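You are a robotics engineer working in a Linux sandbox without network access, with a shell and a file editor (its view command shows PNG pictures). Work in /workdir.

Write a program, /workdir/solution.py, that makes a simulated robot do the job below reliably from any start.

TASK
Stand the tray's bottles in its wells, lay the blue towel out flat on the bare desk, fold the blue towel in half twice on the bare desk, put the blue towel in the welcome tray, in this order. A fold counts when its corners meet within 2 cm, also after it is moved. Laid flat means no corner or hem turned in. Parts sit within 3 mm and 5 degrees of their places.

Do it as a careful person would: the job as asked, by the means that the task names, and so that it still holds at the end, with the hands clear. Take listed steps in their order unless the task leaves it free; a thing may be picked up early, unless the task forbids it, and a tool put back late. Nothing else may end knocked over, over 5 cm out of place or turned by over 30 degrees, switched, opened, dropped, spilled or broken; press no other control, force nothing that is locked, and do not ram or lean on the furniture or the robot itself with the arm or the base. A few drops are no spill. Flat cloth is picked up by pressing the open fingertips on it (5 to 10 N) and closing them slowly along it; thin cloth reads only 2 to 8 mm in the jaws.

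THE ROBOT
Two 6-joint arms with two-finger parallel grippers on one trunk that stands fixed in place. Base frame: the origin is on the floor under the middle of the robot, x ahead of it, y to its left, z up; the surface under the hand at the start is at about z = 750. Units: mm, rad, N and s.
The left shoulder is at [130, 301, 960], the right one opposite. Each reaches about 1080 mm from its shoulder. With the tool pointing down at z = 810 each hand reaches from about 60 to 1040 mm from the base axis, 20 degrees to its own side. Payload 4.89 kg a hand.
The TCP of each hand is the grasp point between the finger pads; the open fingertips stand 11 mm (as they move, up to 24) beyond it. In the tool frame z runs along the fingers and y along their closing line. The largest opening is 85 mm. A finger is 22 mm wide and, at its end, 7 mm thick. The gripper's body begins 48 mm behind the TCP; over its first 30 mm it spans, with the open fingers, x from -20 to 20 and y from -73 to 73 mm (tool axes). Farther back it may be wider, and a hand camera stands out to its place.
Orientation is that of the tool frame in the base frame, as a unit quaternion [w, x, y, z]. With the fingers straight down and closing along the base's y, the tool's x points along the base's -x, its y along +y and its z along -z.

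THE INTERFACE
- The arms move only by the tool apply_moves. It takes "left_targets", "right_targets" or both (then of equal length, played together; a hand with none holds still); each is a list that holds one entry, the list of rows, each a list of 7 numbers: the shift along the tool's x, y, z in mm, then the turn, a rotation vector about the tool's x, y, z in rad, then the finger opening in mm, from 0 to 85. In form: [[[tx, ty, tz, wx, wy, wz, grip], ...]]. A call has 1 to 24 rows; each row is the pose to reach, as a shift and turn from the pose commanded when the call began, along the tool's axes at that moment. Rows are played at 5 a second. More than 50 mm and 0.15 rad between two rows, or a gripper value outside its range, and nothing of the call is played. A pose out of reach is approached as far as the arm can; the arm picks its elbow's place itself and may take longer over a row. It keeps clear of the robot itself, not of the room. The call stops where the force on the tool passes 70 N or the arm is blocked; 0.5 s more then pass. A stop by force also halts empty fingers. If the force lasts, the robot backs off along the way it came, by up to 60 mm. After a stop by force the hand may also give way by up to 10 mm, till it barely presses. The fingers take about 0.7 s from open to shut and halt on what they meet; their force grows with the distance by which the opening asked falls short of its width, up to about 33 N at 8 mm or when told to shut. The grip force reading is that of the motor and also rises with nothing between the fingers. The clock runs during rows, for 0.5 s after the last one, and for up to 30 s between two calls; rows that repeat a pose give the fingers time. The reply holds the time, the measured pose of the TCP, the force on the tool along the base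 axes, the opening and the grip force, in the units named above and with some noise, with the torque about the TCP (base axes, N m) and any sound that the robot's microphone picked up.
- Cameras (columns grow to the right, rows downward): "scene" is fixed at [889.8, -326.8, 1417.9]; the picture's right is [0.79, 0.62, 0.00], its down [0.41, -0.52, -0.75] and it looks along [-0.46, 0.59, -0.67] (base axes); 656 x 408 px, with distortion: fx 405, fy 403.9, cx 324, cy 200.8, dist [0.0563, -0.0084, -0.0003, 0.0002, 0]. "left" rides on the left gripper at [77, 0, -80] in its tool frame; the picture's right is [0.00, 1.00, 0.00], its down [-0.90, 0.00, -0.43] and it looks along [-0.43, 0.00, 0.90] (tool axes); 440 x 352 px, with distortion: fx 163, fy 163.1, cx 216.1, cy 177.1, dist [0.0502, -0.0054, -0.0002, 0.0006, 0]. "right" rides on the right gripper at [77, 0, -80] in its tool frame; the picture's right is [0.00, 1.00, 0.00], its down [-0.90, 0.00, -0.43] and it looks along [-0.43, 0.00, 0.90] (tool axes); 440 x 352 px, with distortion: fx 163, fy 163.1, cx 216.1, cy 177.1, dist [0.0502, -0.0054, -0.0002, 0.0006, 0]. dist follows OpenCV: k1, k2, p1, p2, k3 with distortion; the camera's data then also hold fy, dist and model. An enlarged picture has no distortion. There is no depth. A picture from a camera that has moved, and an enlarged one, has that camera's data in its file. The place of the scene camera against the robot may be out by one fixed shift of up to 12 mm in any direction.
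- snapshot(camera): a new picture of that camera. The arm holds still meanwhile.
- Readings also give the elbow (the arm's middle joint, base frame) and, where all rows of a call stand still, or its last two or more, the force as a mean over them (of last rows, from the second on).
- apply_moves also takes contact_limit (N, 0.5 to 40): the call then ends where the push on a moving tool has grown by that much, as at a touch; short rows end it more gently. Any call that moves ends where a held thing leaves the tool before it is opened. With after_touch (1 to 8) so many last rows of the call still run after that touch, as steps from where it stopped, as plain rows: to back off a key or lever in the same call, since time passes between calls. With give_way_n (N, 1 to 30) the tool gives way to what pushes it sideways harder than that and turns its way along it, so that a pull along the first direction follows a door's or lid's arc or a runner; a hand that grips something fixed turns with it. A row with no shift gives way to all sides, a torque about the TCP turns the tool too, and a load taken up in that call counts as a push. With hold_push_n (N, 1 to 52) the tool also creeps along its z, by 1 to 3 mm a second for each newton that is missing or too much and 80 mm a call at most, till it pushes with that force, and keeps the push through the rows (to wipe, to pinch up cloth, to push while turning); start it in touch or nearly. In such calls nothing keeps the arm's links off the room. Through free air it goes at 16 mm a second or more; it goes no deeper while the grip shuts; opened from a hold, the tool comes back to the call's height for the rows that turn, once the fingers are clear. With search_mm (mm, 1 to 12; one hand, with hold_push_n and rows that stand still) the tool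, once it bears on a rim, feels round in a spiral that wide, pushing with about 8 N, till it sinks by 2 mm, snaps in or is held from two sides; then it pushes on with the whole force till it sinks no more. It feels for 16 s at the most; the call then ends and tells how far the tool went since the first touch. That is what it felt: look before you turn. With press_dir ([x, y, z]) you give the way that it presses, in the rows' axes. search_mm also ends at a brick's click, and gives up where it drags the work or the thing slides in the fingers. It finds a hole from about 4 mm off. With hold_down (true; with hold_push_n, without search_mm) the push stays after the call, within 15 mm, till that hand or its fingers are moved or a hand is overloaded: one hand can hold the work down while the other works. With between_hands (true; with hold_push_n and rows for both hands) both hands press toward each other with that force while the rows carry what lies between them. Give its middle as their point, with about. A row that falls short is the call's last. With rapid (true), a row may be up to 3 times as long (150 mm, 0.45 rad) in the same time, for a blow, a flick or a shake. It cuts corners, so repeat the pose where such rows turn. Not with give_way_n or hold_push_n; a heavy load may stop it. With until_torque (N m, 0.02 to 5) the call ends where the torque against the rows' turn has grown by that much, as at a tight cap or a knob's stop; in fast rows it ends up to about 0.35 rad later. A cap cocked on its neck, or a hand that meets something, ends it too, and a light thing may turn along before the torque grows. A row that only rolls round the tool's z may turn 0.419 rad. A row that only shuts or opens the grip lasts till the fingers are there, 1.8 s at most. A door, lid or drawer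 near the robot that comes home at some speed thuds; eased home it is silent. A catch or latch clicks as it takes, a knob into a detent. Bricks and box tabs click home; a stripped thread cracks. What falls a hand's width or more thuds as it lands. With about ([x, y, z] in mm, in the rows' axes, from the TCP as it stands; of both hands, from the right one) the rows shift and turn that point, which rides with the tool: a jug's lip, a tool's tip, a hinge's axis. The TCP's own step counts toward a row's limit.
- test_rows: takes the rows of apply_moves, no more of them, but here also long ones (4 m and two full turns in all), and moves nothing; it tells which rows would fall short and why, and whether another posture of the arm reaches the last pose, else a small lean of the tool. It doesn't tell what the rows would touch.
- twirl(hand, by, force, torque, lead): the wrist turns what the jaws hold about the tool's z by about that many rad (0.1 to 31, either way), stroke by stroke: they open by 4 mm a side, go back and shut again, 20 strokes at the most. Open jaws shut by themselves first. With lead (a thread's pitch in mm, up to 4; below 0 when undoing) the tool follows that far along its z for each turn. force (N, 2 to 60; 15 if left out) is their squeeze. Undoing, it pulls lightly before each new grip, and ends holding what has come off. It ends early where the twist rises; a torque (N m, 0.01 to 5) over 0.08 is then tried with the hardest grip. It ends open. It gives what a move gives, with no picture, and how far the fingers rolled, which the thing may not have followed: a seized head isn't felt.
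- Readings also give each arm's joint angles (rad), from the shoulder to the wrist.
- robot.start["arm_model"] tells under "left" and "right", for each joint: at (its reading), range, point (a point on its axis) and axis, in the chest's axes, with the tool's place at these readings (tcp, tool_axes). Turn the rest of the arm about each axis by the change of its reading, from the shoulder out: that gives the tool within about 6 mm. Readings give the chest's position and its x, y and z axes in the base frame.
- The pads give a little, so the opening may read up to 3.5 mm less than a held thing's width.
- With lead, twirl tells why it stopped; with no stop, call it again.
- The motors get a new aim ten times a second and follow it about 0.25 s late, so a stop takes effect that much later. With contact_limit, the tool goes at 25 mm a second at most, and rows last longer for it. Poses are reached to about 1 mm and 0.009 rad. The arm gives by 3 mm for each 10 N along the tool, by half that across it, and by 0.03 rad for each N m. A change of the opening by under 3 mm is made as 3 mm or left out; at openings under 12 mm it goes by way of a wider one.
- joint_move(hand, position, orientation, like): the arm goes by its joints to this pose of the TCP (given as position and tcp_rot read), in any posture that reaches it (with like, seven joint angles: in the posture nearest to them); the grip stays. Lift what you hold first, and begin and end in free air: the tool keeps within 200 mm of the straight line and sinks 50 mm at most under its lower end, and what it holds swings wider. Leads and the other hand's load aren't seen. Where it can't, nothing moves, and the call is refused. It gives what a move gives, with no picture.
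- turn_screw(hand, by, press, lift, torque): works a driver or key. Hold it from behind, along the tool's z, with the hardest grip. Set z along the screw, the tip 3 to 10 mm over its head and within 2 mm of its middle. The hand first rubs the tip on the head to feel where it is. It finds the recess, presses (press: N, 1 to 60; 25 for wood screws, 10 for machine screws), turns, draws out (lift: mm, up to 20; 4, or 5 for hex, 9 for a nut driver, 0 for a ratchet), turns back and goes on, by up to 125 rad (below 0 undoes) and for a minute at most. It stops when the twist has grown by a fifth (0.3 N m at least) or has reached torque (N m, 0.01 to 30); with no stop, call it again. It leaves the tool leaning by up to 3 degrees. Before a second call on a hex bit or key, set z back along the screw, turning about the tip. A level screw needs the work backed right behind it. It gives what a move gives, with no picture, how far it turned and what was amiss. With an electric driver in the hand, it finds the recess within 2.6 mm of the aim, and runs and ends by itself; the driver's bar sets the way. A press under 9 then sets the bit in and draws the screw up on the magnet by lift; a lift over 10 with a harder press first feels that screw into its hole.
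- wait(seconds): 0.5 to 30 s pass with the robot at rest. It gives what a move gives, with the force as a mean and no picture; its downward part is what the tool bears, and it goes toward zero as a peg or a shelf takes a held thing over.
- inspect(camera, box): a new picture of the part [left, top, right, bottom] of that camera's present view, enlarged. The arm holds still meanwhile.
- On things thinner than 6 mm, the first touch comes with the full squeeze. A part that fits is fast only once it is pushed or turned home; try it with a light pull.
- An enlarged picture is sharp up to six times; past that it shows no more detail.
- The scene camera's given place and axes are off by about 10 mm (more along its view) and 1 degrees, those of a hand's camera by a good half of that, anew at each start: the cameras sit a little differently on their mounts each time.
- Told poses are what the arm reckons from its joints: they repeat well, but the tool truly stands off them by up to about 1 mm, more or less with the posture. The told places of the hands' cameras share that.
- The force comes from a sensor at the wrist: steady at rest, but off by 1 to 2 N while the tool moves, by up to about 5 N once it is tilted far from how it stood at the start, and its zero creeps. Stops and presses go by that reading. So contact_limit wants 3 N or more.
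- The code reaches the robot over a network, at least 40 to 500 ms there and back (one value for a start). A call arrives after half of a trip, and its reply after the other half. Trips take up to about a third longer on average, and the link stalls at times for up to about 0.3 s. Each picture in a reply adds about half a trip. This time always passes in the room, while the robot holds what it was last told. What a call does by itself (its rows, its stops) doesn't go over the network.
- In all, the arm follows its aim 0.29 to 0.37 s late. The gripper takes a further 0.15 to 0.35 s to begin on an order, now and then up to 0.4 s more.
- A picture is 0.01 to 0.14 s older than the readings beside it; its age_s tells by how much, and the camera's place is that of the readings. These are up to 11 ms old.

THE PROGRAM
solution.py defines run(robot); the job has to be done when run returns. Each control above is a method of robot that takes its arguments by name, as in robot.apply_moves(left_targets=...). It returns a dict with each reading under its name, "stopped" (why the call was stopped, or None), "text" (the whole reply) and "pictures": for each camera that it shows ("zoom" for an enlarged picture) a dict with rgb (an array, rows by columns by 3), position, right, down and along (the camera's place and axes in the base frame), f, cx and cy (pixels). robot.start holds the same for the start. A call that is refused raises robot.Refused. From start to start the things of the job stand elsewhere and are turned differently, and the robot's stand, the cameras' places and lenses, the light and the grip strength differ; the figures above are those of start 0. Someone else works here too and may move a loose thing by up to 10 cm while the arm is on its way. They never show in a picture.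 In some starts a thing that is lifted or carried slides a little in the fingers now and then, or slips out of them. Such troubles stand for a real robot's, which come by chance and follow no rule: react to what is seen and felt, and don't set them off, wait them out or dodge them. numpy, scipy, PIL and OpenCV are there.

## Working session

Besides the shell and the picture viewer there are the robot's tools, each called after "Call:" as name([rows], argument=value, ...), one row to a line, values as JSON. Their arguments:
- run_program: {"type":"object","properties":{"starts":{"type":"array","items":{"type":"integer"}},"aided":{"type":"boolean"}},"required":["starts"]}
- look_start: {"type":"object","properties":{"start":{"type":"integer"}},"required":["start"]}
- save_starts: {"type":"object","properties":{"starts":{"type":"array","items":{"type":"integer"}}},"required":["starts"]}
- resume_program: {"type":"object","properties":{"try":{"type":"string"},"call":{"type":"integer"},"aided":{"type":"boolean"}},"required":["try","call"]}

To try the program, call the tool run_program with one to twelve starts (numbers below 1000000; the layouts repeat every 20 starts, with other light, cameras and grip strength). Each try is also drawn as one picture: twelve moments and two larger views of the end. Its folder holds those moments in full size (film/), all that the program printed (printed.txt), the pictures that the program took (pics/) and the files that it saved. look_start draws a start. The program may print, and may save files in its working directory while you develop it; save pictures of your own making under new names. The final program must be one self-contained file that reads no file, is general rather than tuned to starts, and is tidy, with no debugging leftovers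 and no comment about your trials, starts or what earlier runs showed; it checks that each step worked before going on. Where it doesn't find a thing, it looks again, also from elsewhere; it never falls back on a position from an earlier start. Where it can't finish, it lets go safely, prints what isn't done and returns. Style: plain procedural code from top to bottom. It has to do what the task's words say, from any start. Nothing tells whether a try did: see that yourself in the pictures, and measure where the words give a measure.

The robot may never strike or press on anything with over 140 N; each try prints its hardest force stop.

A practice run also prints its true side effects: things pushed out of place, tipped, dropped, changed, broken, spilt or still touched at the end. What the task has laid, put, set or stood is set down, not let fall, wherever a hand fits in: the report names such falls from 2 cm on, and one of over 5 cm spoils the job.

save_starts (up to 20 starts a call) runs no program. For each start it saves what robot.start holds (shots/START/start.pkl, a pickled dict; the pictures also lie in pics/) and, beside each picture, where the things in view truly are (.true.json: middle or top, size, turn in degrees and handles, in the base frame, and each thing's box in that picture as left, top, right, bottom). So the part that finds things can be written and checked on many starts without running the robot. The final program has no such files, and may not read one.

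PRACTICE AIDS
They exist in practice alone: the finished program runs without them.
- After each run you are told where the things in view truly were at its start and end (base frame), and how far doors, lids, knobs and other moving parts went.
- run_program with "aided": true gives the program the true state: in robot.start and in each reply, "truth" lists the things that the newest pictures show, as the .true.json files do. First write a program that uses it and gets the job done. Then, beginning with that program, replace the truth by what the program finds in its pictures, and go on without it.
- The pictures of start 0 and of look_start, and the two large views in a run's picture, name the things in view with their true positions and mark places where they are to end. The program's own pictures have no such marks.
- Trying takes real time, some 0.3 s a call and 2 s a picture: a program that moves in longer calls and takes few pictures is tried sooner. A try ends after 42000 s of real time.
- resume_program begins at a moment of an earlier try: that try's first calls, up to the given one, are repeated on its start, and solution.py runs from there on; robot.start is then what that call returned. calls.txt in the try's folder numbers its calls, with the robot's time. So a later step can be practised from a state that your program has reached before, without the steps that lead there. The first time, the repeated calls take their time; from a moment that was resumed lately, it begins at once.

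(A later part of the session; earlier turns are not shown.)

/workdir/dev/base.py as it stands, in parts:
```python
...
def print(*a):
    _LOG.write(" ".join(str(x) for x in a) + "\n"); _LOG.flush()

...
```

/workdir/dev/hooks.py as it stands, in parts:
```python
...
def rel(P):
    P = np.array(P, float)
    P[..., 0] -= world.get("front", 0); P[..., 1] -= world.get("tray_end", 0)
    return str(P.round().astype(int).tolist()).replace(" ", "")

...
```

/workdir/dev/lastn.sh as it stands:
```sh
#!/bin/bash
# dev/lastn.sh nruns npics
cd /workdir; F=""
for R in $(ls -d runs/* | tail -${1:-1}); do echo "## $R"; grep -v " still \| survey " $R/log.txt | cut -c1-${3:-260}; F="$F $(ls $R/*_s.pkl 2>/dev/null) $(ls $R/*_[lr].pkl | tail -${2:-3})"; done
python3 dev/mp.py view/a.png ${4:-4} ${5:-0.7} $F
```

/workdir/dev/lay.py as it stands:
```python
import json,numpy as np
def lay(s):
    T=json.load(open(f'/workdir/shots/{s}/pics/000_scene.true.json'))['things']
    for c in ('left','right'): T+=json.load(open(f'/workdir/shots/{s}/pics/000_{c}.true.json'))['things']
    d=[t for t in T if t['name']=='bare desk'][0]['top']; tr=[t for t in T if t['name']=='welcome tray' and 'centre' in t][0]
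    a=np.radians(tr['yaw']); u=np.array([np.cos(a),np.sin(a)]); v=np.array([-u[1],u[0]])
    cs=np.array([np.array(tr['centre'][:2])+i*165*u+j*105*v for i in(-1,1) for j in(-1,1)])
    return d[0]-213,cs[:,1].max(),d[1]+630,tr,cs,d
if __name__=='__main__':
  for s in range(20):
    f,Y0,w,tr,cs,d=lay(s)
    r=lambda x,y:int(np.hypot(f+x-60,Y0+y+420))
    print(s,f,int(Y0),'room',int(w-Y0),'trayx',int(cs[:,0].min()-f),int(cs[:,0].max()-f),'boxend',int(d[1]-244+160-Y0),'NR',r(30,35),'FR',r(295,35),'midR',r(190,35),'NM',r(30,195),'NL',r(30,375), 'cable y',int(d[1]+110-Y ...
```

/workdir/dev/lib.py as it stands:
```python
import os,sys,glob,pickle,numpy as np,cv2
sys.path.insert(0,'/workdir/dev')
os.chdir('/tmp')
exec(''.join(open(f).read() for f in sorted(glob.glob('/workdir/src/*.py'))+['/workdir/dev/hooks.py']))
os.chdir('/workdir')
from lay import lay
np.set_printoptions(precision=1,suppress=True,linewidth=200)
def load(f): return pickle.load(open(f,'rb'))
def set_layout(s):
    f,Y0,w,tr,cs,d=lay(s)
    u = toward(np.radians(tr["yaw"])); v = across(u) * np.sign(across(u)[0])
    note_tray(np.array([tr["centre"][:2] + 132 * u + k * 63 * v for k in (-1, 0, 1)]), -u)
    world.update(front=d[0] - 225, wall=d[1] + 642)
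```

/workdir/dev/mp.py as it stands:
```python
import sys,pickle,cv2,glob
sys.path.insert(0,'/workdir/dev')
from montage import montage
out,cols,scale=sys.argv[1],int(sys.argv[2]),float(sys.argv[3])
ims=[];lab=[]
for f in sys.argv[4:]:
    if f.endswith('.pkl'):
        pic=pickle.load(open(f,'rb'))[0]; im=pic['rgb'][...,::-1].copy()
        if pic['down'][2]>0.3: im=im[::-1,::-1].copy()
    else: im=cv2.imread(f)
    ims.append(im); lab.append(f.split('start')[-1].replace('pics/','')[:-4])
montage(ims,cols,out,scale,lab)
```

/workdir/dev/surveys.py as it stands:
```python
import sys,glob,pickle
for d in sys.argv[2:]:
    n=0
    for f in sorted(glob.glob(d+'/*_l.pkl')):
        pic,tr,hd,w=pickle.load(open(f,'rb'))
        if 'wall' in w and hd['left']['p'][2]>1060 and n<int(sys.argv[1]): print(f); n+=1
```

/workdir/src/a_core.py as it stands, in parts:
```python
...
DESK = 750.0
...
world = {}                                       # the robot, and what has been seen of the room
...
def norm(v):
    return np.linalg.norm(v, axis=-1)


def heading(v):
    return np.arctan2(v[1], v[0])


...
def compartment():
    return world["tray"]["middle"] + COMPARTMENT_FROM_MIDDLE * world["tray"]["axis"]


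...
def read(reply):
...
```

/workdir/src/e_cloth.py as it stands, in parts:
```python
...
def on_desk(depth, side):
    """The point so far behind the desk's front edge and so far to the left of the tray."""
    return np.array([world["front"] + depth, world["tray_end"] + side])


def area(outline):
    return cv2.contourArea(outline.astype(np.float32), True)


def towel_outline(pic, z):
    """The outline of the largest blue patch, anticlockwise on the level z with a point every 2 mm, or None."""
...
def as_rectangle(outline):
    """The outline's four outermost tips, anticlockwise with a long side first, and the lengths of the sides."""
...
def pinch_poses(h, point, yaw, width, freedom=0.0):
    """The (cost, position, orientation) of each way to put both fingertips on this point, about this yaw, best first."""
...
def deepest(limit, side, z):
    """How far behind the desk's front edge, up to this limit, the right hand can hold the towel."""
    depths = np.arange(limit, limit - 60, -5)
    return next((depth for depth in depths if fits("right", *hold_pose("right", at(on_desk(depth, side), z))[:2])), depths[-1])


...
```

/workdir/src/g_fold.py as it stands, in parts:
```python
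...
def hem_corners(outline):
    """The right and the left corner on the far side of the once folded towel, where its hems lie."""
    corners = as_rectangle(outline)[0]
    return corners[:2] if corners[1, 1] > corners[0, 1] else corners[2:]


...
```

```bash
cd /workdir; dev/lastn.sh 2 5 230 5 0.9
```

```text
## runs/049_start6
349 state /workdir/runs/035_start6/159_l.pkl 0.4
367 pinch l[172,399,780]o=5.2 r[175,34,800]o=36.3
379 pinch l[172,399,780]o=5.2 r[175,34,781]o=4.1
399 FOLD1 call 18 len 397 widths [138, 148, 145] sides [404, 140, 397, 145] area 0.489 top-bottom [-2, -3] [-3, -7] z [3, 3, 9, 9]
408 pinch l[150,71,780]o=8.5 r[-91,-923,1058]o=85.1
414 hold l[150,362,796]o=7.8 r[-91,-923,1058]o=85.1
420 FOLD2 call 28 len 200 widths [149, 146, 149] sides [197, 143, 198, 143] area 0.245 along [-8, -6, -1, 16] across [-2, 5, 0, -3] XY 24 3D 34 z [3, 9, 16, 27]
435 top layer l[169,370,791]o=4.1 r[-91,-922,1058]o=85.1 [0.5, 0.6, 1.5]
443 FIXED call 38 len 195 widths [148, 147, 150] sides [195, 145, 189, 143] area 0.241 along [-5, -3, 2, 7] across [-3, 4, 0, -1] XY 12 3D 27 z [3, 9, 16, 27]
453 PATTED call 44 len 195 widths [147, 147, 150] sides [196, 145, 189, 143] area 0.241 along [-6, -3, 2, 6] across [-3, 5, -1, -1] XY 12 3D 24 z [3, 9, 16, 23]
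## runs/050_start11
276 state /workdir/runs/035_start11/126_l.pkl 0.5
296 pinch l[169,405,781]o=4.8 r[170,44,798]o=35.6
307 pinch l[169,405,781]o=4.8 r[169,44,780]o=5.6
327 FOLD1 call 18 len 399 widths [145, 149, 145] sides [410, 144, 401, 139] area 0.497 top-bottom [-1, -7] [-2, -9] z [3, 5, 8, 9]
342 pinch l[151,74,779]o=8.8 r[59,-699,1064]o=85.2
348 hold l[144,371,798]o=8.4 r[59,-698,1064]o=85.2
354 FOLD2 call 28 len 200 widths [153, 143, 147] sides [173, 138, 195, 151] area 0.240 along [-5, -3, -4, 12] across [0, 9, -1, -7] XY 22 3D 31 z [4, 8, 19, 28]
365 top layer l[163,378,792]o=3.6 r[59,-699,1064]o=85.2 [0.0, 0.5, 3.1]
373 FIXED call 38 len 193 widths [153, 145, 146] sides [180, 145, 183, 152] area 0.234 along [-1, 1, -1, 1] across [0, 8, -1, -6] XY 14 3D 28 z [4, 9, 18, 31]
384 PATTED call 44 len 192 widths [153, 145, 148] sides [193, 143, 183, 137] area 0.237 along [-1, 1, -1, 1] across [-1, 7, -2, -5] XY 12 3D 21 z [4, 9, 17, 25]
```

View /workdir/view/a.png

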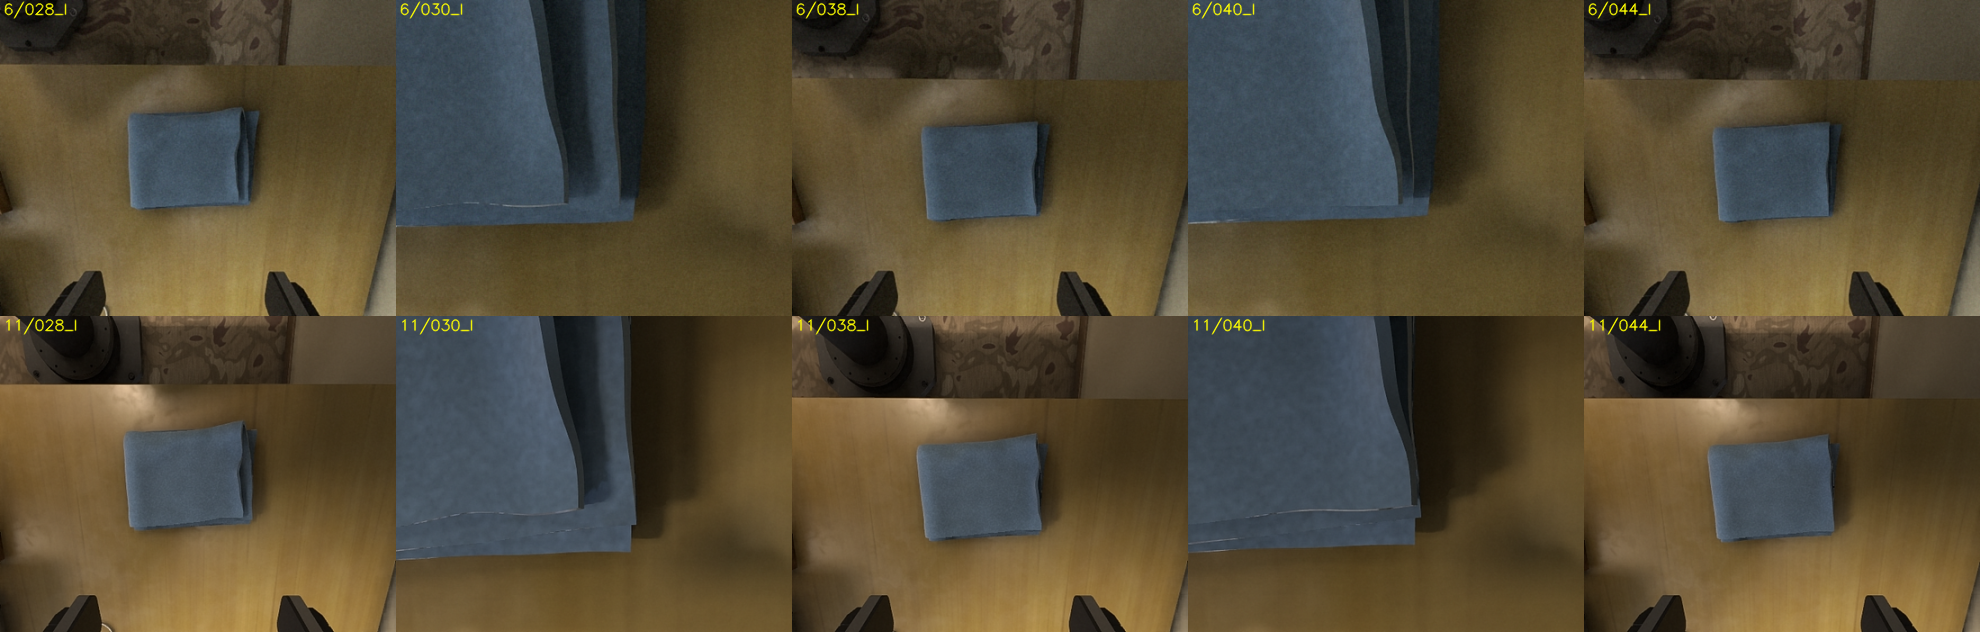

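```bash
cd /workdir && cat > /tmp/t.py <<'EOF'
exec(open('/workdir/dev/lib.py').read())
for f in sorted(glob.glob('runs/0[345]*/*_l.pkl')):
    pic,tr,hd,w=load(f)
    if 'wall' not in w or hd['left']['p'][2]<1060: continue
    world.update(w); o=towel_outline(pic,DESK+7)
    if o is None or not 54000<area(o)<61000: continue
    c=np.array([t for t in tr if 'own_corners' in t][0]['own_corners'])
    if np.sort(norm(c[:,None]-c),1)[:,1].max()>40: continue
    c=c[np.argsort(c[:,1])]
    print(f[5:], rel(hem_corners(o)), rel(c), rel(as_rectangle(o)[0]))
EOF
python3 /tmp/t.py
```

```text
035_start11/143_l.pkl [[209,23],[206,425]] [[210,25,759],[204,26,753],[209,421,759],[201,423,755]] [[63,425],[61,22],[209,23],[206,425]]
035_start17/367_l.pkl [[211,28],[201,420]] [[203,26,753],[211,30,757],[203,425,757],[188,426,764]] [[58,415],[77,20],[211,28],[201,420]]
035_start18/304_l.pkl [[194,25],[200,420]] [[193,22,757],[201,27,754],[198,418,760],[203,422,753]] [[194,25],[200,420],[58,421],[57,27]]
035_start6/176_l.pkl [[208,22],[208,419]] [[209,23,759],[207,26,753],[209,420,759],[201,422,753]] [[208,22],[208,419],[62,420],[59,25]]
036_start11/001_l.pkl [[209,23],[206,425]] [[210,25,759],[204,26,753],[209,421,759],[201,423,755]] [[63,425],[63,22],[209,23],[206,425]]
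037_start6/001_l.pkl [[209,22],[209,418]] [[209,23,759],[207,26,753],[209,420,759],[201,422,753]] [[209,22],[209,418],[63,420],[60,24]]
038_start11/001_l.pkl [[209,23],[206,424]] [[210,25,759],[204,26,753],[209,421,759],[201,423,755]] [[63,425],[64,22],[209,23],[206,424]]
039_start11/001_l.pkl [[209,23],[206,424]] [[210,25,759],[204,26,753],[209,421,759],[201,423,755]] [[63,425],[64,22],[209,23],[206,424]]
040_start6/001_l.pkl [[209,22],[208,418]] [[209,23,759],[207,26,753],[209,420,759],[201,422,753]] [[209,22],[208,418],[62,420],[60,24]]
041_start11/001_l.pkl [[209,23],[206,424]] [[210,25,759],[204,26,753],[209,421,759],[201,423,755]] [[63,425],[64,22],[209,23],[206,424]]
042_start6/001_l.pkl [[209,22],[208,418]] [[209,23,759],[207,26,753],[209,420,759],[201,422,753]] [[209,22],[208,418],[62,420],[60,24]]
043_start6/001_l.pkl [[209,22],[208,418]] [[209,23,759],[207,26,753],[209,420,759],[201,422,753]] [[209,22],[208,418],[62,420],[60,24]]
044_start6/001_l.pkl [[209,22],[208,418]] [[209,23,759],[207,26,753],[209,420,759],[201,422,753]] [[209,22],[208,418],[62,420],[60,24]]
045_start6/019_l.pkl [[201,18],[221,404]] [[205,15,753],[209,27,760],[224,411,753],[202,424,759]] [[201,18],[221,404],[68,423],[62,26]]
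046_start11/019_l.pkl [[211,22],[207,422]] [[210,22,753],[212,24,760],[205,419,753],[210,420,758]] [[62,416],[66,21],[211,22],[207,422]]
047_start6/019_l.pkl [[208,21],[206,417]] [[208,22,759],[204,25,753],[207,419,759],[199,422,753]] [[64,423],[73,20],[208,21],[206,417]]
048_start11/019_l.pkl [[208,25],[200,426]] [[209,27,759],[202,28,753],[203,423,759],[196,424,755]] [[56,425],[64,19],[208,25],[200,426]]
049_start6/018_l.pkl [[208,20],[209,417]] [[208,22,759],[205,24,753],[209,418,759],[202,421,753]] [[64,423],[68,19],[208,20],[209,417]]
050_start11/018_l.pkl [[208,25],[202,426]] [[210,27,759],[203,28,753],[205,423,758],[196,425,755]] [[63,428],[64,19],[208,25],[202,426]]
```

```bash
cd /workdir && for s in 0 18 17; do echo "## $s"; sed -n '/=== flat/,/=== fold1/p' runs/035_start$s/log.txt | grep -v " still \| pinch \|flat?" | cut -c1-175; done; python3 dev/sv.py view/x.png 6 $(python3 dev/surveys.py 14 runs/035_start17) $(python3 dev/surveys.py 7 runs/035_start18) $(python3 dev/surveys.py 7 runs/035_start0); python3 -c "
import cv2; im=cv2.imread('/workdir/view/x.png'); cv2.imwrite('/workdir/view/x.png',cv2.resize(im,None,fx=0.75,fy=0.75,interpolation=cv2.INTER_AREA))"
```

```text
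## 0
153 === flat 82
161 survey 33 open 0.29 top 827 [[216,242,753],[277,125,753],[198,88,753],[109,288,753]]
161 spread False 34 [[199,116],[123,300]] stalls 0
208 taut 198 l[89,355,1090]o=3.5 r[86,38,1089]o=6.1 open 0.18 top 1085 [[110,266,810],[109,34,980],[76,28,1065],[63,387,1048]]
229 survey 70 open 0.59 top 799 [[39,265,753],[224,33,753],[263,23,790],[300,401,765]]
229 spread False 737 [[67,268],[267,29]] stalls 0
274 taut 312 l[89,472,1090]o=4.0 r[87,38,1089]o=2.4 open 0.25 top 1078 [[89,487,1059],[96,190,827],[88,37,1077],[98,346,841]]
297 survey 64 open 0.56 top 784 [[284,495,765],[46,183,754],[295,26,765],[67,343,754]]
297 drag [[294,37],[140,55]]
324 survey 56 open 0.48 top 787 [[288,474,763],[53,169,754],[124,30,765],[72,322,754]]
324 spread False 36 [[78,172],[134,50]] stalls 1
361 taut 132 l[83,174,1088]o=5.1 r[93,34,1082]o=9.6 open 0.19 top 1079 [[202,320,764],[78,187,1052],[92,25,1058],[12,107,753]]
369 STOP stopped in row 15 (left hand): the force on the tool passed its limit at 76 N (the readings are from after the stop) (hand on the other arm); the comm l[239,177,780]o
369 trouble stopped in row 15 (left hand): the force on the tool passed its limit at 76 N (the readings are from after the stop) (hand on the other arm); the commanded pose is
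380 SHORT l[237,178,928]o=50.4 r[-26,-877,1043]o=85.1 t: 380.4 | left_position: [677.0, 451.1, 928.1] | left_tcp_rot: [0.005, -0.676, 0.737, 0.019] | left_force: [-1.4, 0.0, -
380 trouble a hand fell short l[237,178,928]o=50.4 r[-26,-877,1043]o=85.1
380 end
## 18
308 === flat 185
314 survey 33 open 0.28 top 821 [[195,259,753],[263,147,753],[198,96,754],[83,295,753]]
314 spread False 59 [[196,124],[101,308]] stalls 0
358 taut 206 l[90,370,1090]o=6.3 r[88,40,1090]o=5.9 open 0.16 top 1086 [[101,264,828],[91,29,975],[78,36,1052],[80,377,1055]]
379 survey 66 open 0.55 top 800 [[60,268,753],[222,0,754],[253,43,775],[267,382,779]]
379 spread False 719 [[90,268],[262,24]] stalls 0
417 taut 297 l[90,394,1090]o=3.8 r[89,39,1089]o=6.3 open 0.13 top 1084 [[85,409,1049],[69,42,1038],[23,54,852],[103,392,811]]
439 survey 97 open 0.82 top 785 [[268,407,763],[258,21,778],[82,-8,768],[40,384,756]]
439 spread True 738 [[282,42],[276,396]] stalls 0
474 taut 353 l[90,401,1090]o=6.6 r[88,40,1090]o=6.6 open 0.16 top 1109 [[92,413,1081],[86,29,1109],[-7,36,903],[91,401,843]]
496 survey 80 open 0.68 top 788 [[101,415,759],[121,28,788],[179,37,753],[271,397,753]]
496 spread False 846 [[63,397],[78,49]] stalls 1
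532 taut 346 l[90,399,1090]o=6.6 r[86,40,1090]o=3.5 open 0.17 top 1079 [[115,414,1045],[110,26,1041],[55,47,838],[88,432,875]]
553 survey 98 open 0.84 top 787 [[297,415,753],[337,29,753],[48,51,759],[106,443,754]]
553 spread True 940 [[126,423],[76,63]] stalls 2
581 taut 363 l[90,405,1090]o=3.8 r[88,38,1090]o=3.8 open 0.13 top 1079 [[68,419,813],[83,23,816],[83,30,1050],[82,422,1050]]
602 survey 114 open 0.99 top 759 [[41,421,754],[47,23,753],[342,33,753],[336,419,753]]
602 === fold1 287
## 17
144 === flat 83
150 survey 34 open 0.29 top 822 [[184,179,753],[255,69,753],[181,11,755],[75,218,753]]
150 spread False 80 [[180,37],[92,228]] stalls 0
195 taut 209 l[90,349,1090]o=7.2 r[85,36,1088]o=5.2 open 0.19 top 1105 [[98,230,838],[117,65,1004],[77,15,1066],[82,347,1047]]
219 survey 63 open 0.53 top 805 [[64,249,753],[224,43,770],[277,12,786],[325,383,771]]
219 spread False 629 [[93,251],[220,103]] stalls 0
255 taut 195 l[89,238,1089]o=4.0 r[87,35,1088]o=3.6 open 0.12 top 1078 [[89,246,1059],[152,60,943],[115,50,753],[114,274,820]]
276 survey 84 open 0.71 top 787 [[353,226,754],[216,146,753],[-36,4,752],[67,299,753]]
278 survey 83 open 0.71 top 787 [[353,226,754],[216,146,753],[-36,4,752],[67,299,753]]
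278 spread False 818 [[84,278],[25,-14]] stalls 0
320 taut 290 l[89,340,1090]o=3.6 r[86,35,1089]o=7.6 open 0.12 top 1097 [[105,345,812],[90,134,839],[69,87,1048],[80,351,1051]]
342 survey 97 open 0.83 top 773 [[38,340,753],[58,84,760],[355,88,760],[332,359,753]]
342 spread False 895 [[63,326],[81,28]] stalls 0
382 taut 311 l[90,350,1091]o=4.0 r[86,35,1088]o=4.8 open 0.09 top 1092 [[85,365,1051],[83,99,1074],[130,144,833],[104,364,813]]
404 survey 95 open 0.83 top 775 [[338,365,753],[358,97,756],[59,103,753],[42,359,755]]
404 spread False 891 [[65,343],[79,49]] stalls 1
432 taut 305 l[90,343,1091]o=4.0 r[85,36,1088]o=6.8 open 0.1 top 1080 [[99,355,813],[100,43,796],[80,96,1052],[79,353,1055]]
454 survey 99 open 0.84 top 781 [[41,353,753],[47,51,756],[302,105,766],[337,355,753]]
454 spread False 916 [[66,338],[74,20]] stalls 2
491 taut 325 l[90,373,1090]o=4.0 r[86,37,1088]o=4.0 open 0.12 top 1085 [[84,389,1052],[73,74,1063],[138,148,839],[105,392,813]]
513 survey 98 open 0.84 top 780 [[341,383,754],[356,65,759],[66,117,753],[45,389,756]]
513 spread False 902 [[67,374],[77,68]] stalls 3
552 taut 314 l[91,361,1090]o=5.2 r[86,36,1089]o=4.8 open 0.12 top 1082 [[108,380,812],[106,31,797],[81,90,1045],[78,371,1056]]
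573 survey 111 open 0.96 top 778 [[39,379,753],[45,-15,756],[262,80,769],[335,374,753]]
573 drag [[44,-16],[140,55]]
596 survey 101 open 0.87 top 771 [[36,374,753],[208,86,758],[309,-25,753],[332,369,753]]
596 drag [[141,-19],[140,55]]
618 survey 90 open 0.78 top 793 [[36,366,753],[209,101,777],[239,-8,780],[332,356,753]]
618 spread False 249 [[54,346],[159,27]] stalls 0
650 taut 342 l[91,434,1090]o=4.0 r[86,35,1088]o=7.2 open 0.15 top 1096 [[90,456,1070],[124,92,1053],[99,-19,989],[102,338,826]]
672 survey 81 open 0.71 top 777 [[289,452,770],[370,112,753],[218,-9,774],[58,335,754]]
672 drag [[223,-24],[140,55]]
695 trouble the jaws did not catch the towel l[237,16,799]o=58.0 r[-41,-930,1061]o=85.2
702 survey 82 open 0.71 top 777 [[289,452,770],[370,112,753],[218,-19,764],[58,335,754]]
702 drag [[221,-26],[140,55]]
729 survey 71 open 0.61 top 779 [[291,444,771],[319,84,753],[103,27,768],[56,319,754]]
729 spread False 162 [[79,310],[167,47]] stalls 0
773 taut 276 l[90,424,1090]o=4.0 r[86,36,1088]o=6.0 open 0.13 top 1082 [[108,394,811],[80,3,873],[74,53,1017],[90,441,1065]]
795 survey 93 open 0.8 top 774 [[45,394,753],[106,0,758],[234,49,760],[276,429,762]]
795 spread True 944 [[71,382],[128,19]] stalls 0
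824 taut 366 l[90,408,1090]o=4.0 r[87,34,1089]o=4.0 open 0.1 top 1082 [[89,427,1064],[84,35,1049],[91,29,815],[94,421,813]]
846 survey 115 open 0.99 top 761 [[26,427,753],[21,38,756],[317,29,753],[315,427,758]]
846 === fold1 350
```

View /workdir/view/x.png

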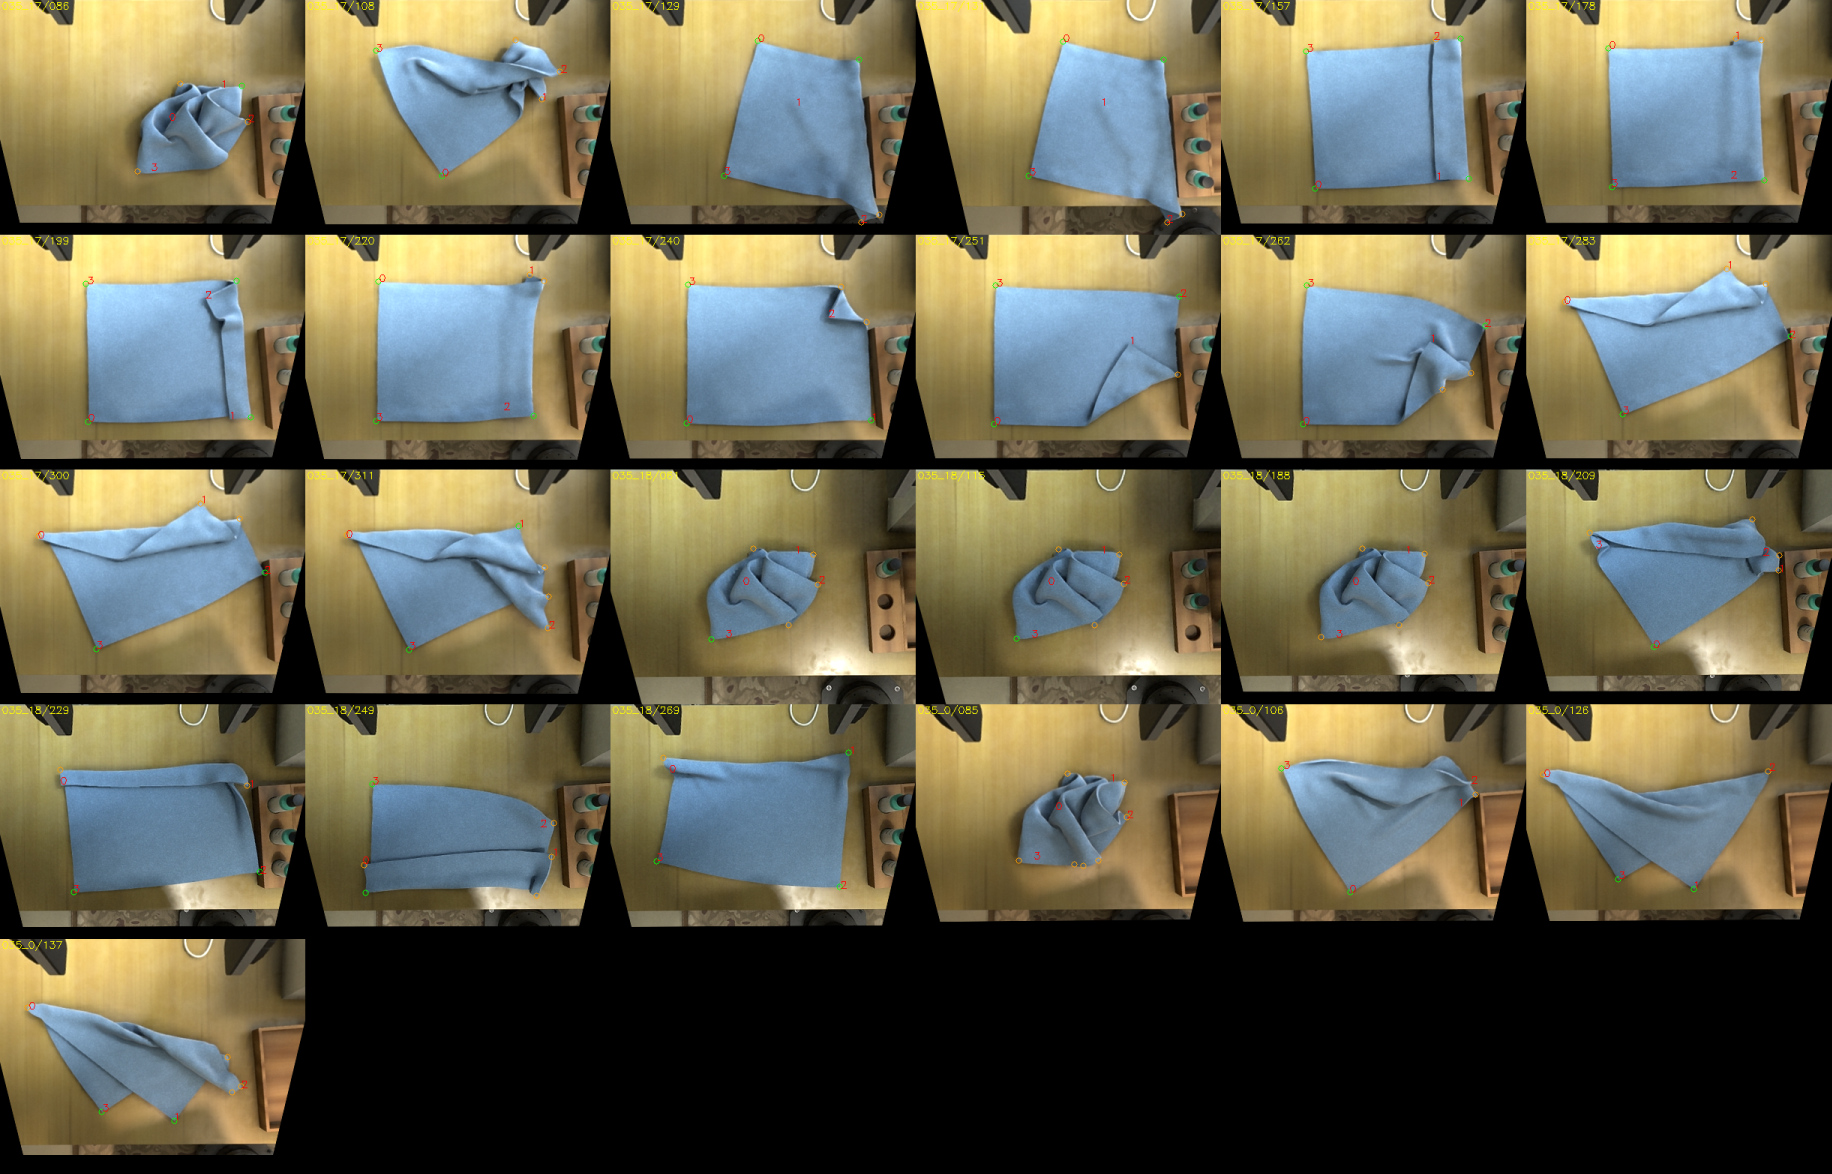

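```bash
cd /workdir && for s in 1 18; do echo "## $s"; sed -n '1,/=== flat/p' runs/035_start$s/log.txt | cut -c1-175; done; ls runs/035_start1/*.pkl | tail -12 | xargs -n1 basename | tr '\n' ' '; echo; ls runs/035_start18/*_r.pkl | xargs -n1 basename | tr '\n' ' '; cat > /tmp/t.py <<'EOF'
exec(open('/workdir/dev/lib.py').read())
for s in range(20):
    set_layout(s)
    def maxY(X): return max([Y for Y in range(0,300,5) if pinch_poses("right", on_desk(X,Y), -np.pi/2, 36)]+[-1])
    def minY(X): return min([Y for Y in range(-20,300,5) if pinch_poses("right", on_desk(X,Y), -np.pi/2, 36)]+[999])
    print(s, round(world['front']), round(world['tray_end']), 'wall', round(world['wall']-world['tray_end']), 'comp', rel(compartment()), round(np.degrees(heading(world['tray']['axis']))), [(minY(X),maxY(X)) for X in (50,175,280)], [deepest(380,Y,DESK+275) for Y in (42,67,87)], [deepest(285,Y,770) for Y in (42,67,87)])
EOF
python3 /tmp/t.py
```

```text
## 1
40 calibrate 10 [-1.2, 0.2, 0.9, 4.2, 6.7, -3.2, 0.8, 0.1, -1.0, 2.3, 2.4, 6.6, -0.3] 1.6
58 tray [147,-304] loose [[138,-211],[145,-64],[185,-141]] empty 3 wellerr [-1.  -0.1] | z798 t0 w238 | z798 t0 w167 | z798 t0 w94
68 grip l[129,238,1081]o=85.3 r[140,-210,799]o=29.6
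70 well seen [array([ 0.3, -0.1])] l[130,238,1081]o=85.3 r[215,-252,854]o=29.6
70 held 41.0 held [-0.  0. -1.] tilt 0
75 seat l[129,238,1081]o=85.3 r[211,-308,804]o=29.6 held [-1. -1. -2.] tilt 0
82 tray [147,-305] loose [[145,-65],[185,-142]] empty 2 wellerr [-0.4 -1. ] | z798 t0 w238 | z798 t0 w167 | z798 t0 w1
92 grip l[129,237,1081]o=85.3 r[185,-142,799]o=29.6
95 well seen [array([-0.1, -0.1])] l[129,237,1080]o=85.3 r[153,-249,854]o=29.6
95 held 74.0 held [ -0.   1. -34.] tilt 2
111 tray [147,-305] loose [[145,-65],[158,-195]] empty 2 wellerr [-1.  -0.8] | z798 t0 w238 | z798 t0 w110 | z798 t0 w1
120 grip l[131,237,1080]o=85.3 r[159,-196,799]o=30.0
122 well seen [array([ 0.4, -0.4])] l[131,236,1080]o=85.3 r[151,-249,854]o=30.0
122 held 41.0 held [-0.  0. -1.] tilt 0
128 seat l[131,237,1080]o=85.3 r[148,-306,803]o=30.0 held [-0.  0. -1.] tilt 0
135 tray [148,-307] loose [[145,-64]] empty 1 wellerr [-0.5 -2.1] | z798 t0 w238 | z798 t0 w1 | z798 t0 w1
145 grip l[131,238,1080]o=85.3 r[146,-65,798]o=29.6
147 STOP stopped in row 9 (right hand): the held thing left the tool; the commanded pose is now the measured one l[131,238,1080]o=85.3 r[106,-188,854]o=0.0
147 trouble stopped in row 9 (right hand): the held thing left the tool; the commanded pose is now the measured one
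154 tray [147,-307] loose  empty 1 wellerr [-0.7 -1.9] | z771 t90 w162 | z798 t0 w1 | z798 t0 w1
158 tray [148,-307] loose  empty 1 wellerr [-0.6 -1.6] | z771 t90 w162 | z798 t0 w1 | z798 t0 w1
162 tray [148,-305] loose  empty 1 wellerr [-0.7 -0.6] | z771 t90 w162 | z798 t0 w1 | z798 t0 w1
166 tray [147,-305] loose  empty 1 wellerr [-1.  -0.5] | z771 t90 w162 | z798 t0 w1 | z798 t0 w1
166 trouble a bottle or the tray was not found l[130,238,1080]o=85.3 r[205,-216,1112]o=85.3
166 end
## 18
46 calibrate 10 [-1.0, 1.0, 0.8, -2.6, -1.3, -4.8, 0.6, 1.9, -0.7, -2.9, -0.3, -1.3, -0.0] 1.3
65 tray [156,-39] loose [[142,-204],[177,-129],[191,-274]] empty 3 wellerr [-1.2 -2.3] | z798 t0 w238 | z798 t0 w167 | z798 t0 w94
77 grip l[76,456,1080]o=85.0 r[177,-129,799]o=29.7
80 well seen [array([0.5, 0.8])] l[76,457,1080]o=85.0 r[223,-91,853]o=29.7
80 held 43.0 held [-1. -1. -0.] tilt 0
88 seat l[76,456,1080]o=85.0 r[221,-34,802]o=29.7 held [-2. -1. -1.] tilt 0
97 tray [156,-42] loose [[141,-206],[191,-276]] empty 2 wellerr [-0.5 -1.8] | z798 t0 w238 | z798 t0 w168 | z798 t0 w1
108 grip l[76,454,1080]o=85.0 r[141,-205,799]o=30.1
110 well seen [array([-0.6,  1. ])] l[76,454,1080]o=85.0 r[160,-98,853]o=29.7
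110 held 69.0 held [ -1.  -0. -30.] tilt 0
130 tray [156,-41] loose [[161,-150],[191,-276]] empty 2 wellerr [-0.8 -1.5] | z798 t0 w238 | z798 t0 w111 | z798 t0 w1
141 grip l[77,456,1080]o=85.0 r[162,-150,799]o=29.7
143 well seen [array([-0.1,  0.6])] l[77,456,1080]o=85.0 r[160,-97,853]o=29.7
143 held 41.0 held [-0. -1. -0.] tilt 0
152 seat l[76,456,1080]o=85.0 r[156,-40,802]o=29.7 held [-1.  0. -1.] tilt 0
160 tray [155,-40] loose [[191,-277]] empty 1 wellerr [-0.9 -0.3] | z798 t0 w237 | z798 t0 w1 | z798 t0 w1
165 trouble the bottle is no longer where it was
172 tray [155,-41] loose [[191,-277]] empty 1 wellerr [-0.9 -0.3] | z798 t0 w237 | z798 t0 w1 | z798 t0 w1
177 trouble the bottle is no longer where it was
184 tray [155,-41] loose [[191,-277]] empty 1 wellerr [-1.  -0.2] | z798 t0 w237 | z798 t0 w1 | z798 t0 w1
195 grip l[77,455,1080]o=85.0 r[191,-275,799]o=30.1
199 well seen [array([-1.9,  0.8])] l[77,455,1080]o=85.0 r[97,-103,855]o=22.4
199 held 28.0 held [  9. -10. -55.] tilt 18
219 tray [155,-41] loose [[178,-188]] empty 1 wellerr [-1.6 -0.5] | z798 t0 w149 | z798 t0 w1 | z798 t0 w1
224 trouble the bottle is no longer where it was
231 tray [154,-40] loose [[178,-188]] empty 1 wellerr [-1.2 -0.2] | z798 t0 w149 | z798 t0 w1 | z798 t0 w1
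236 trouble the bottle is no longer where it was
243 tray [155,-40] loose [[178,-188]] empty 1 wellerr [-1.  -0.5] | z798 t0 w149 | z798 t0 w1 | z798 t0 w1
247 trouble the bottle is no longer where it was
254 tray [155,-41] loose [[178,-188]] empty 1 wellerr [-1.5 -0.2] | z798 t0 w149 | z798 t0 w1 | z798 t0 w1
258 trouble the bottle is no longer where it was
265 tray [155,-41] loose [[178,-189]] empty 1 wellerr [-1.2 -0.2] | z798 t0 w149 | z798 t0 w1 | z798 t0 w1
270 trouble the bottle is no longer where it was
277 tray [155,-41] loose [[178,-188]] empty 1 wellerr [-1.2 -0.5] | z798 t0 w149 | z798 t0 w1 | z798 t0 w1
288 grip l[78,454,1080]o=85.0 r[178,-187,799]o=29.7
290 well seen [array([-1.4,  1.3])] l[78,455,1080]o=85.0 r[97,-102,853]o=29.7
290 held 42.0 held [-1. -1. -0.] tilt 1
299 seat l[78,454,1080]o=85.0 r[92,-44,802]o=29.7 held [-0. -1. -1.] tilt 1
308 tray [155,-40] loose  empty 0 wellerr [-1.8  0.3] | z798 t0 w2 | z798 t0 w1 | z798 t0 w1
308 === flat 185
072_r.pkl 076_r.pkl 084_r.pkl 086_r.pkl 088_r.pkl 096_r.pkl 098_r.pkl 100_r.pkl 102_r.pkl 104_r.pkl 106_r.pkl 108_r.pkl 
003_r.pkl 005_r.pkl 007_r.pkl 009_r.pkl 011_r.pkl 013_r.pkl 027_r.pkl 033_r.pkl 035_r.pkl 037_r.pkl 041_r.pkl 050_r.pkl 052_r.pkl 054_r.pkl 058_r.pkl 069_r.pkl 071_r.pkl 073_r.pkl 077_r.pkl 086_r.pkl 088_r.pkl 090_r.pkl 095_r.pkl 097_r.pkl 099_r.pkl 104_r.pkl 106_r.pkl 108_r.pkl 112_r.pkl 123_r.pkl 125_r.pkl 127_r.pkl 132_r.pkl 134_r.pkl 136_r.pkl 141_r.pkl 143_r.pkl 145_r.pkl 150_r.pkl 152_r.pkl 154_r.pkl 159_r.pkl 161_r.pkl 163_r.pkl 168_r.pkl 170_r.pkl 172_r.pkl 176_r.pkl 185_r.pkl 320_r.pkl 322_r.pkl 0 440 275 wall 661 comp [150,-139] 94 [(5, 275), (15, 195), (999, -1)] [np.int64(380), np.int64(380), np.int64(380)] [np.int64(285), np.int64(285), np.int64(285)]
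1 340 382 wall 554 comp [159,-139] 86 [(15, 210), (10, 155), (5, 15)] [np.int64(380), np.int64(380), np.int64(365)] [np.int64(285), np.int64(275), np.int64(265)]
2 490 273 wall 663 comp [135,-137] 87 [(15, 250), (10, 160), (999, -1)] [np.int64(380), np.int64(360), np.int64(340)] [np.int64(285), np.int64(285), np.int64(285)]
3 490 174 wall 662 comp [159,-139] 86 [(15, 295), (10, 260), (25, 95)] [np.int64(380), np.int64(380), np.int64(380)] [np.int64(285), np.int64(285), np.int64(285)]
4 440 220 wall 666 comp [134,-134] 91 [(15, 295), (15, 250), (15, 90)] [np.int64(380), np.int64(380), np.int64(380)] [np.int64(285), np.int64(285), np.int64(285)]
5 440 271 wall 665 comp [144,-136] 88 [(15, 280), (15, 200), (999, -1)] [np.int64(380), np.int64(380), np.int64(380)] [np.int64(285), np.int64(285), np.int64(285)]
6 490 323 wall 663 comp [136,-142] 96 [(0, 200), (15, 105), (999, -1)] [np.int64(335), np.int64(325), np.int64(325)] [np.int64(275), np.int64(265), np.int64(245)]
7 440 322 wall 664 comp [145,-134] 89 [(15, 225), (15, 150), (999, -1)] [np.int64(380), np.int64(360), np.int64(340)] [np.int64(285), np.int64(285), np.int64(285)]
8 440 171 wall 665 comp [148,-136] 88 [(15, 295), (15, 295), (10, 140)] [np.int64(380), np.int64(380), np.int64(380)] [np.int64(285), np.int64(285), np.int64(285)]
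9 490 278 wall 658 comp [141,-141] 95 [(5, 245), (15, 155), (999, -1)] [np.int64(380), np.int64(355), np.int64(335)] [np.int64(285), np.int64(285), np.int64(285)]
10 490 209 wall 577 comp [153,-139] 86 [(15, 295), (10, 225), (5, 60)] [np.int64(380), np.int64(380), np.int64(380)] [np.int64(285), np.int64(285), np.int64(285)]
11 340 104 wall 682 comp [159,-139] 86 [(15, 295), (10, 295), (5, 295)] [np.int64(380), np.int64(380), np.int64(380)] [np.int64(285), np.int64(285), np.int64(285)]
12 440 271 wall 665 comp [129,-134] 89 [(15, 280), (15, 200), (999, -1)] [np.int64(380), np.int64(380), np.int64(380)] [np.int64(285), np.int64(285), np.int64(285)]
13 390 205 wall 681 comp [127,-132] 90 [(15, 295), (15, 295), (-15, 155)] [np.int64(380), np.int64(380), np.int64(380)] [np.int64(285), np.int64(285), np.int64(285)]
14 440 219 wall 667 comp [165,-137] 93 [(5, 295), (15, 250), (15, 90)] [np.int64(380), np.int64(380), np.int64(380)] [np.int64(285), np.int64(285), np.int64(285)]
15 390 240 wall 596 comp [164,-137] 87 [(15, 295), (10, 265), (5, 115)] [np.int64(380), np.int64(380), np.int64(380)] [np.int64(285), np.int64(285), np.int64(285)]
16 490 173 wall 663 comp [136,-136] 92 [(10, 295), (15, 260), (40, 95)] [np.int64(380), np.int64(380), np.int64(380)] [np.int64(285), np.int64(285), np.int64(285)]
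17 440 331 wall 605 comp [142,-205] -86 [(5, 205), (50, 140), (999, -1)] [np.int64(380), np.int64(350), np.int64(330)] [np.int64(285), np.int64(285), np.int64(280)]
18 390 164 wall 672 comp [170,-203] -87 [(5, 295), (15, 295), (15, 195)] [np.int64(380), np.int64(380), np.int64(380)] [np.int64(285), np.int64(285), np.int64(285)]
19 390 322 wall 664 comp [144,-137] 87 [(15, 250), (10, 185), (999, -1)] [np.int64(380), np.int64(380), np.int64(380)] [np.int64(285), np.int64(285), np.int64(285)]
```

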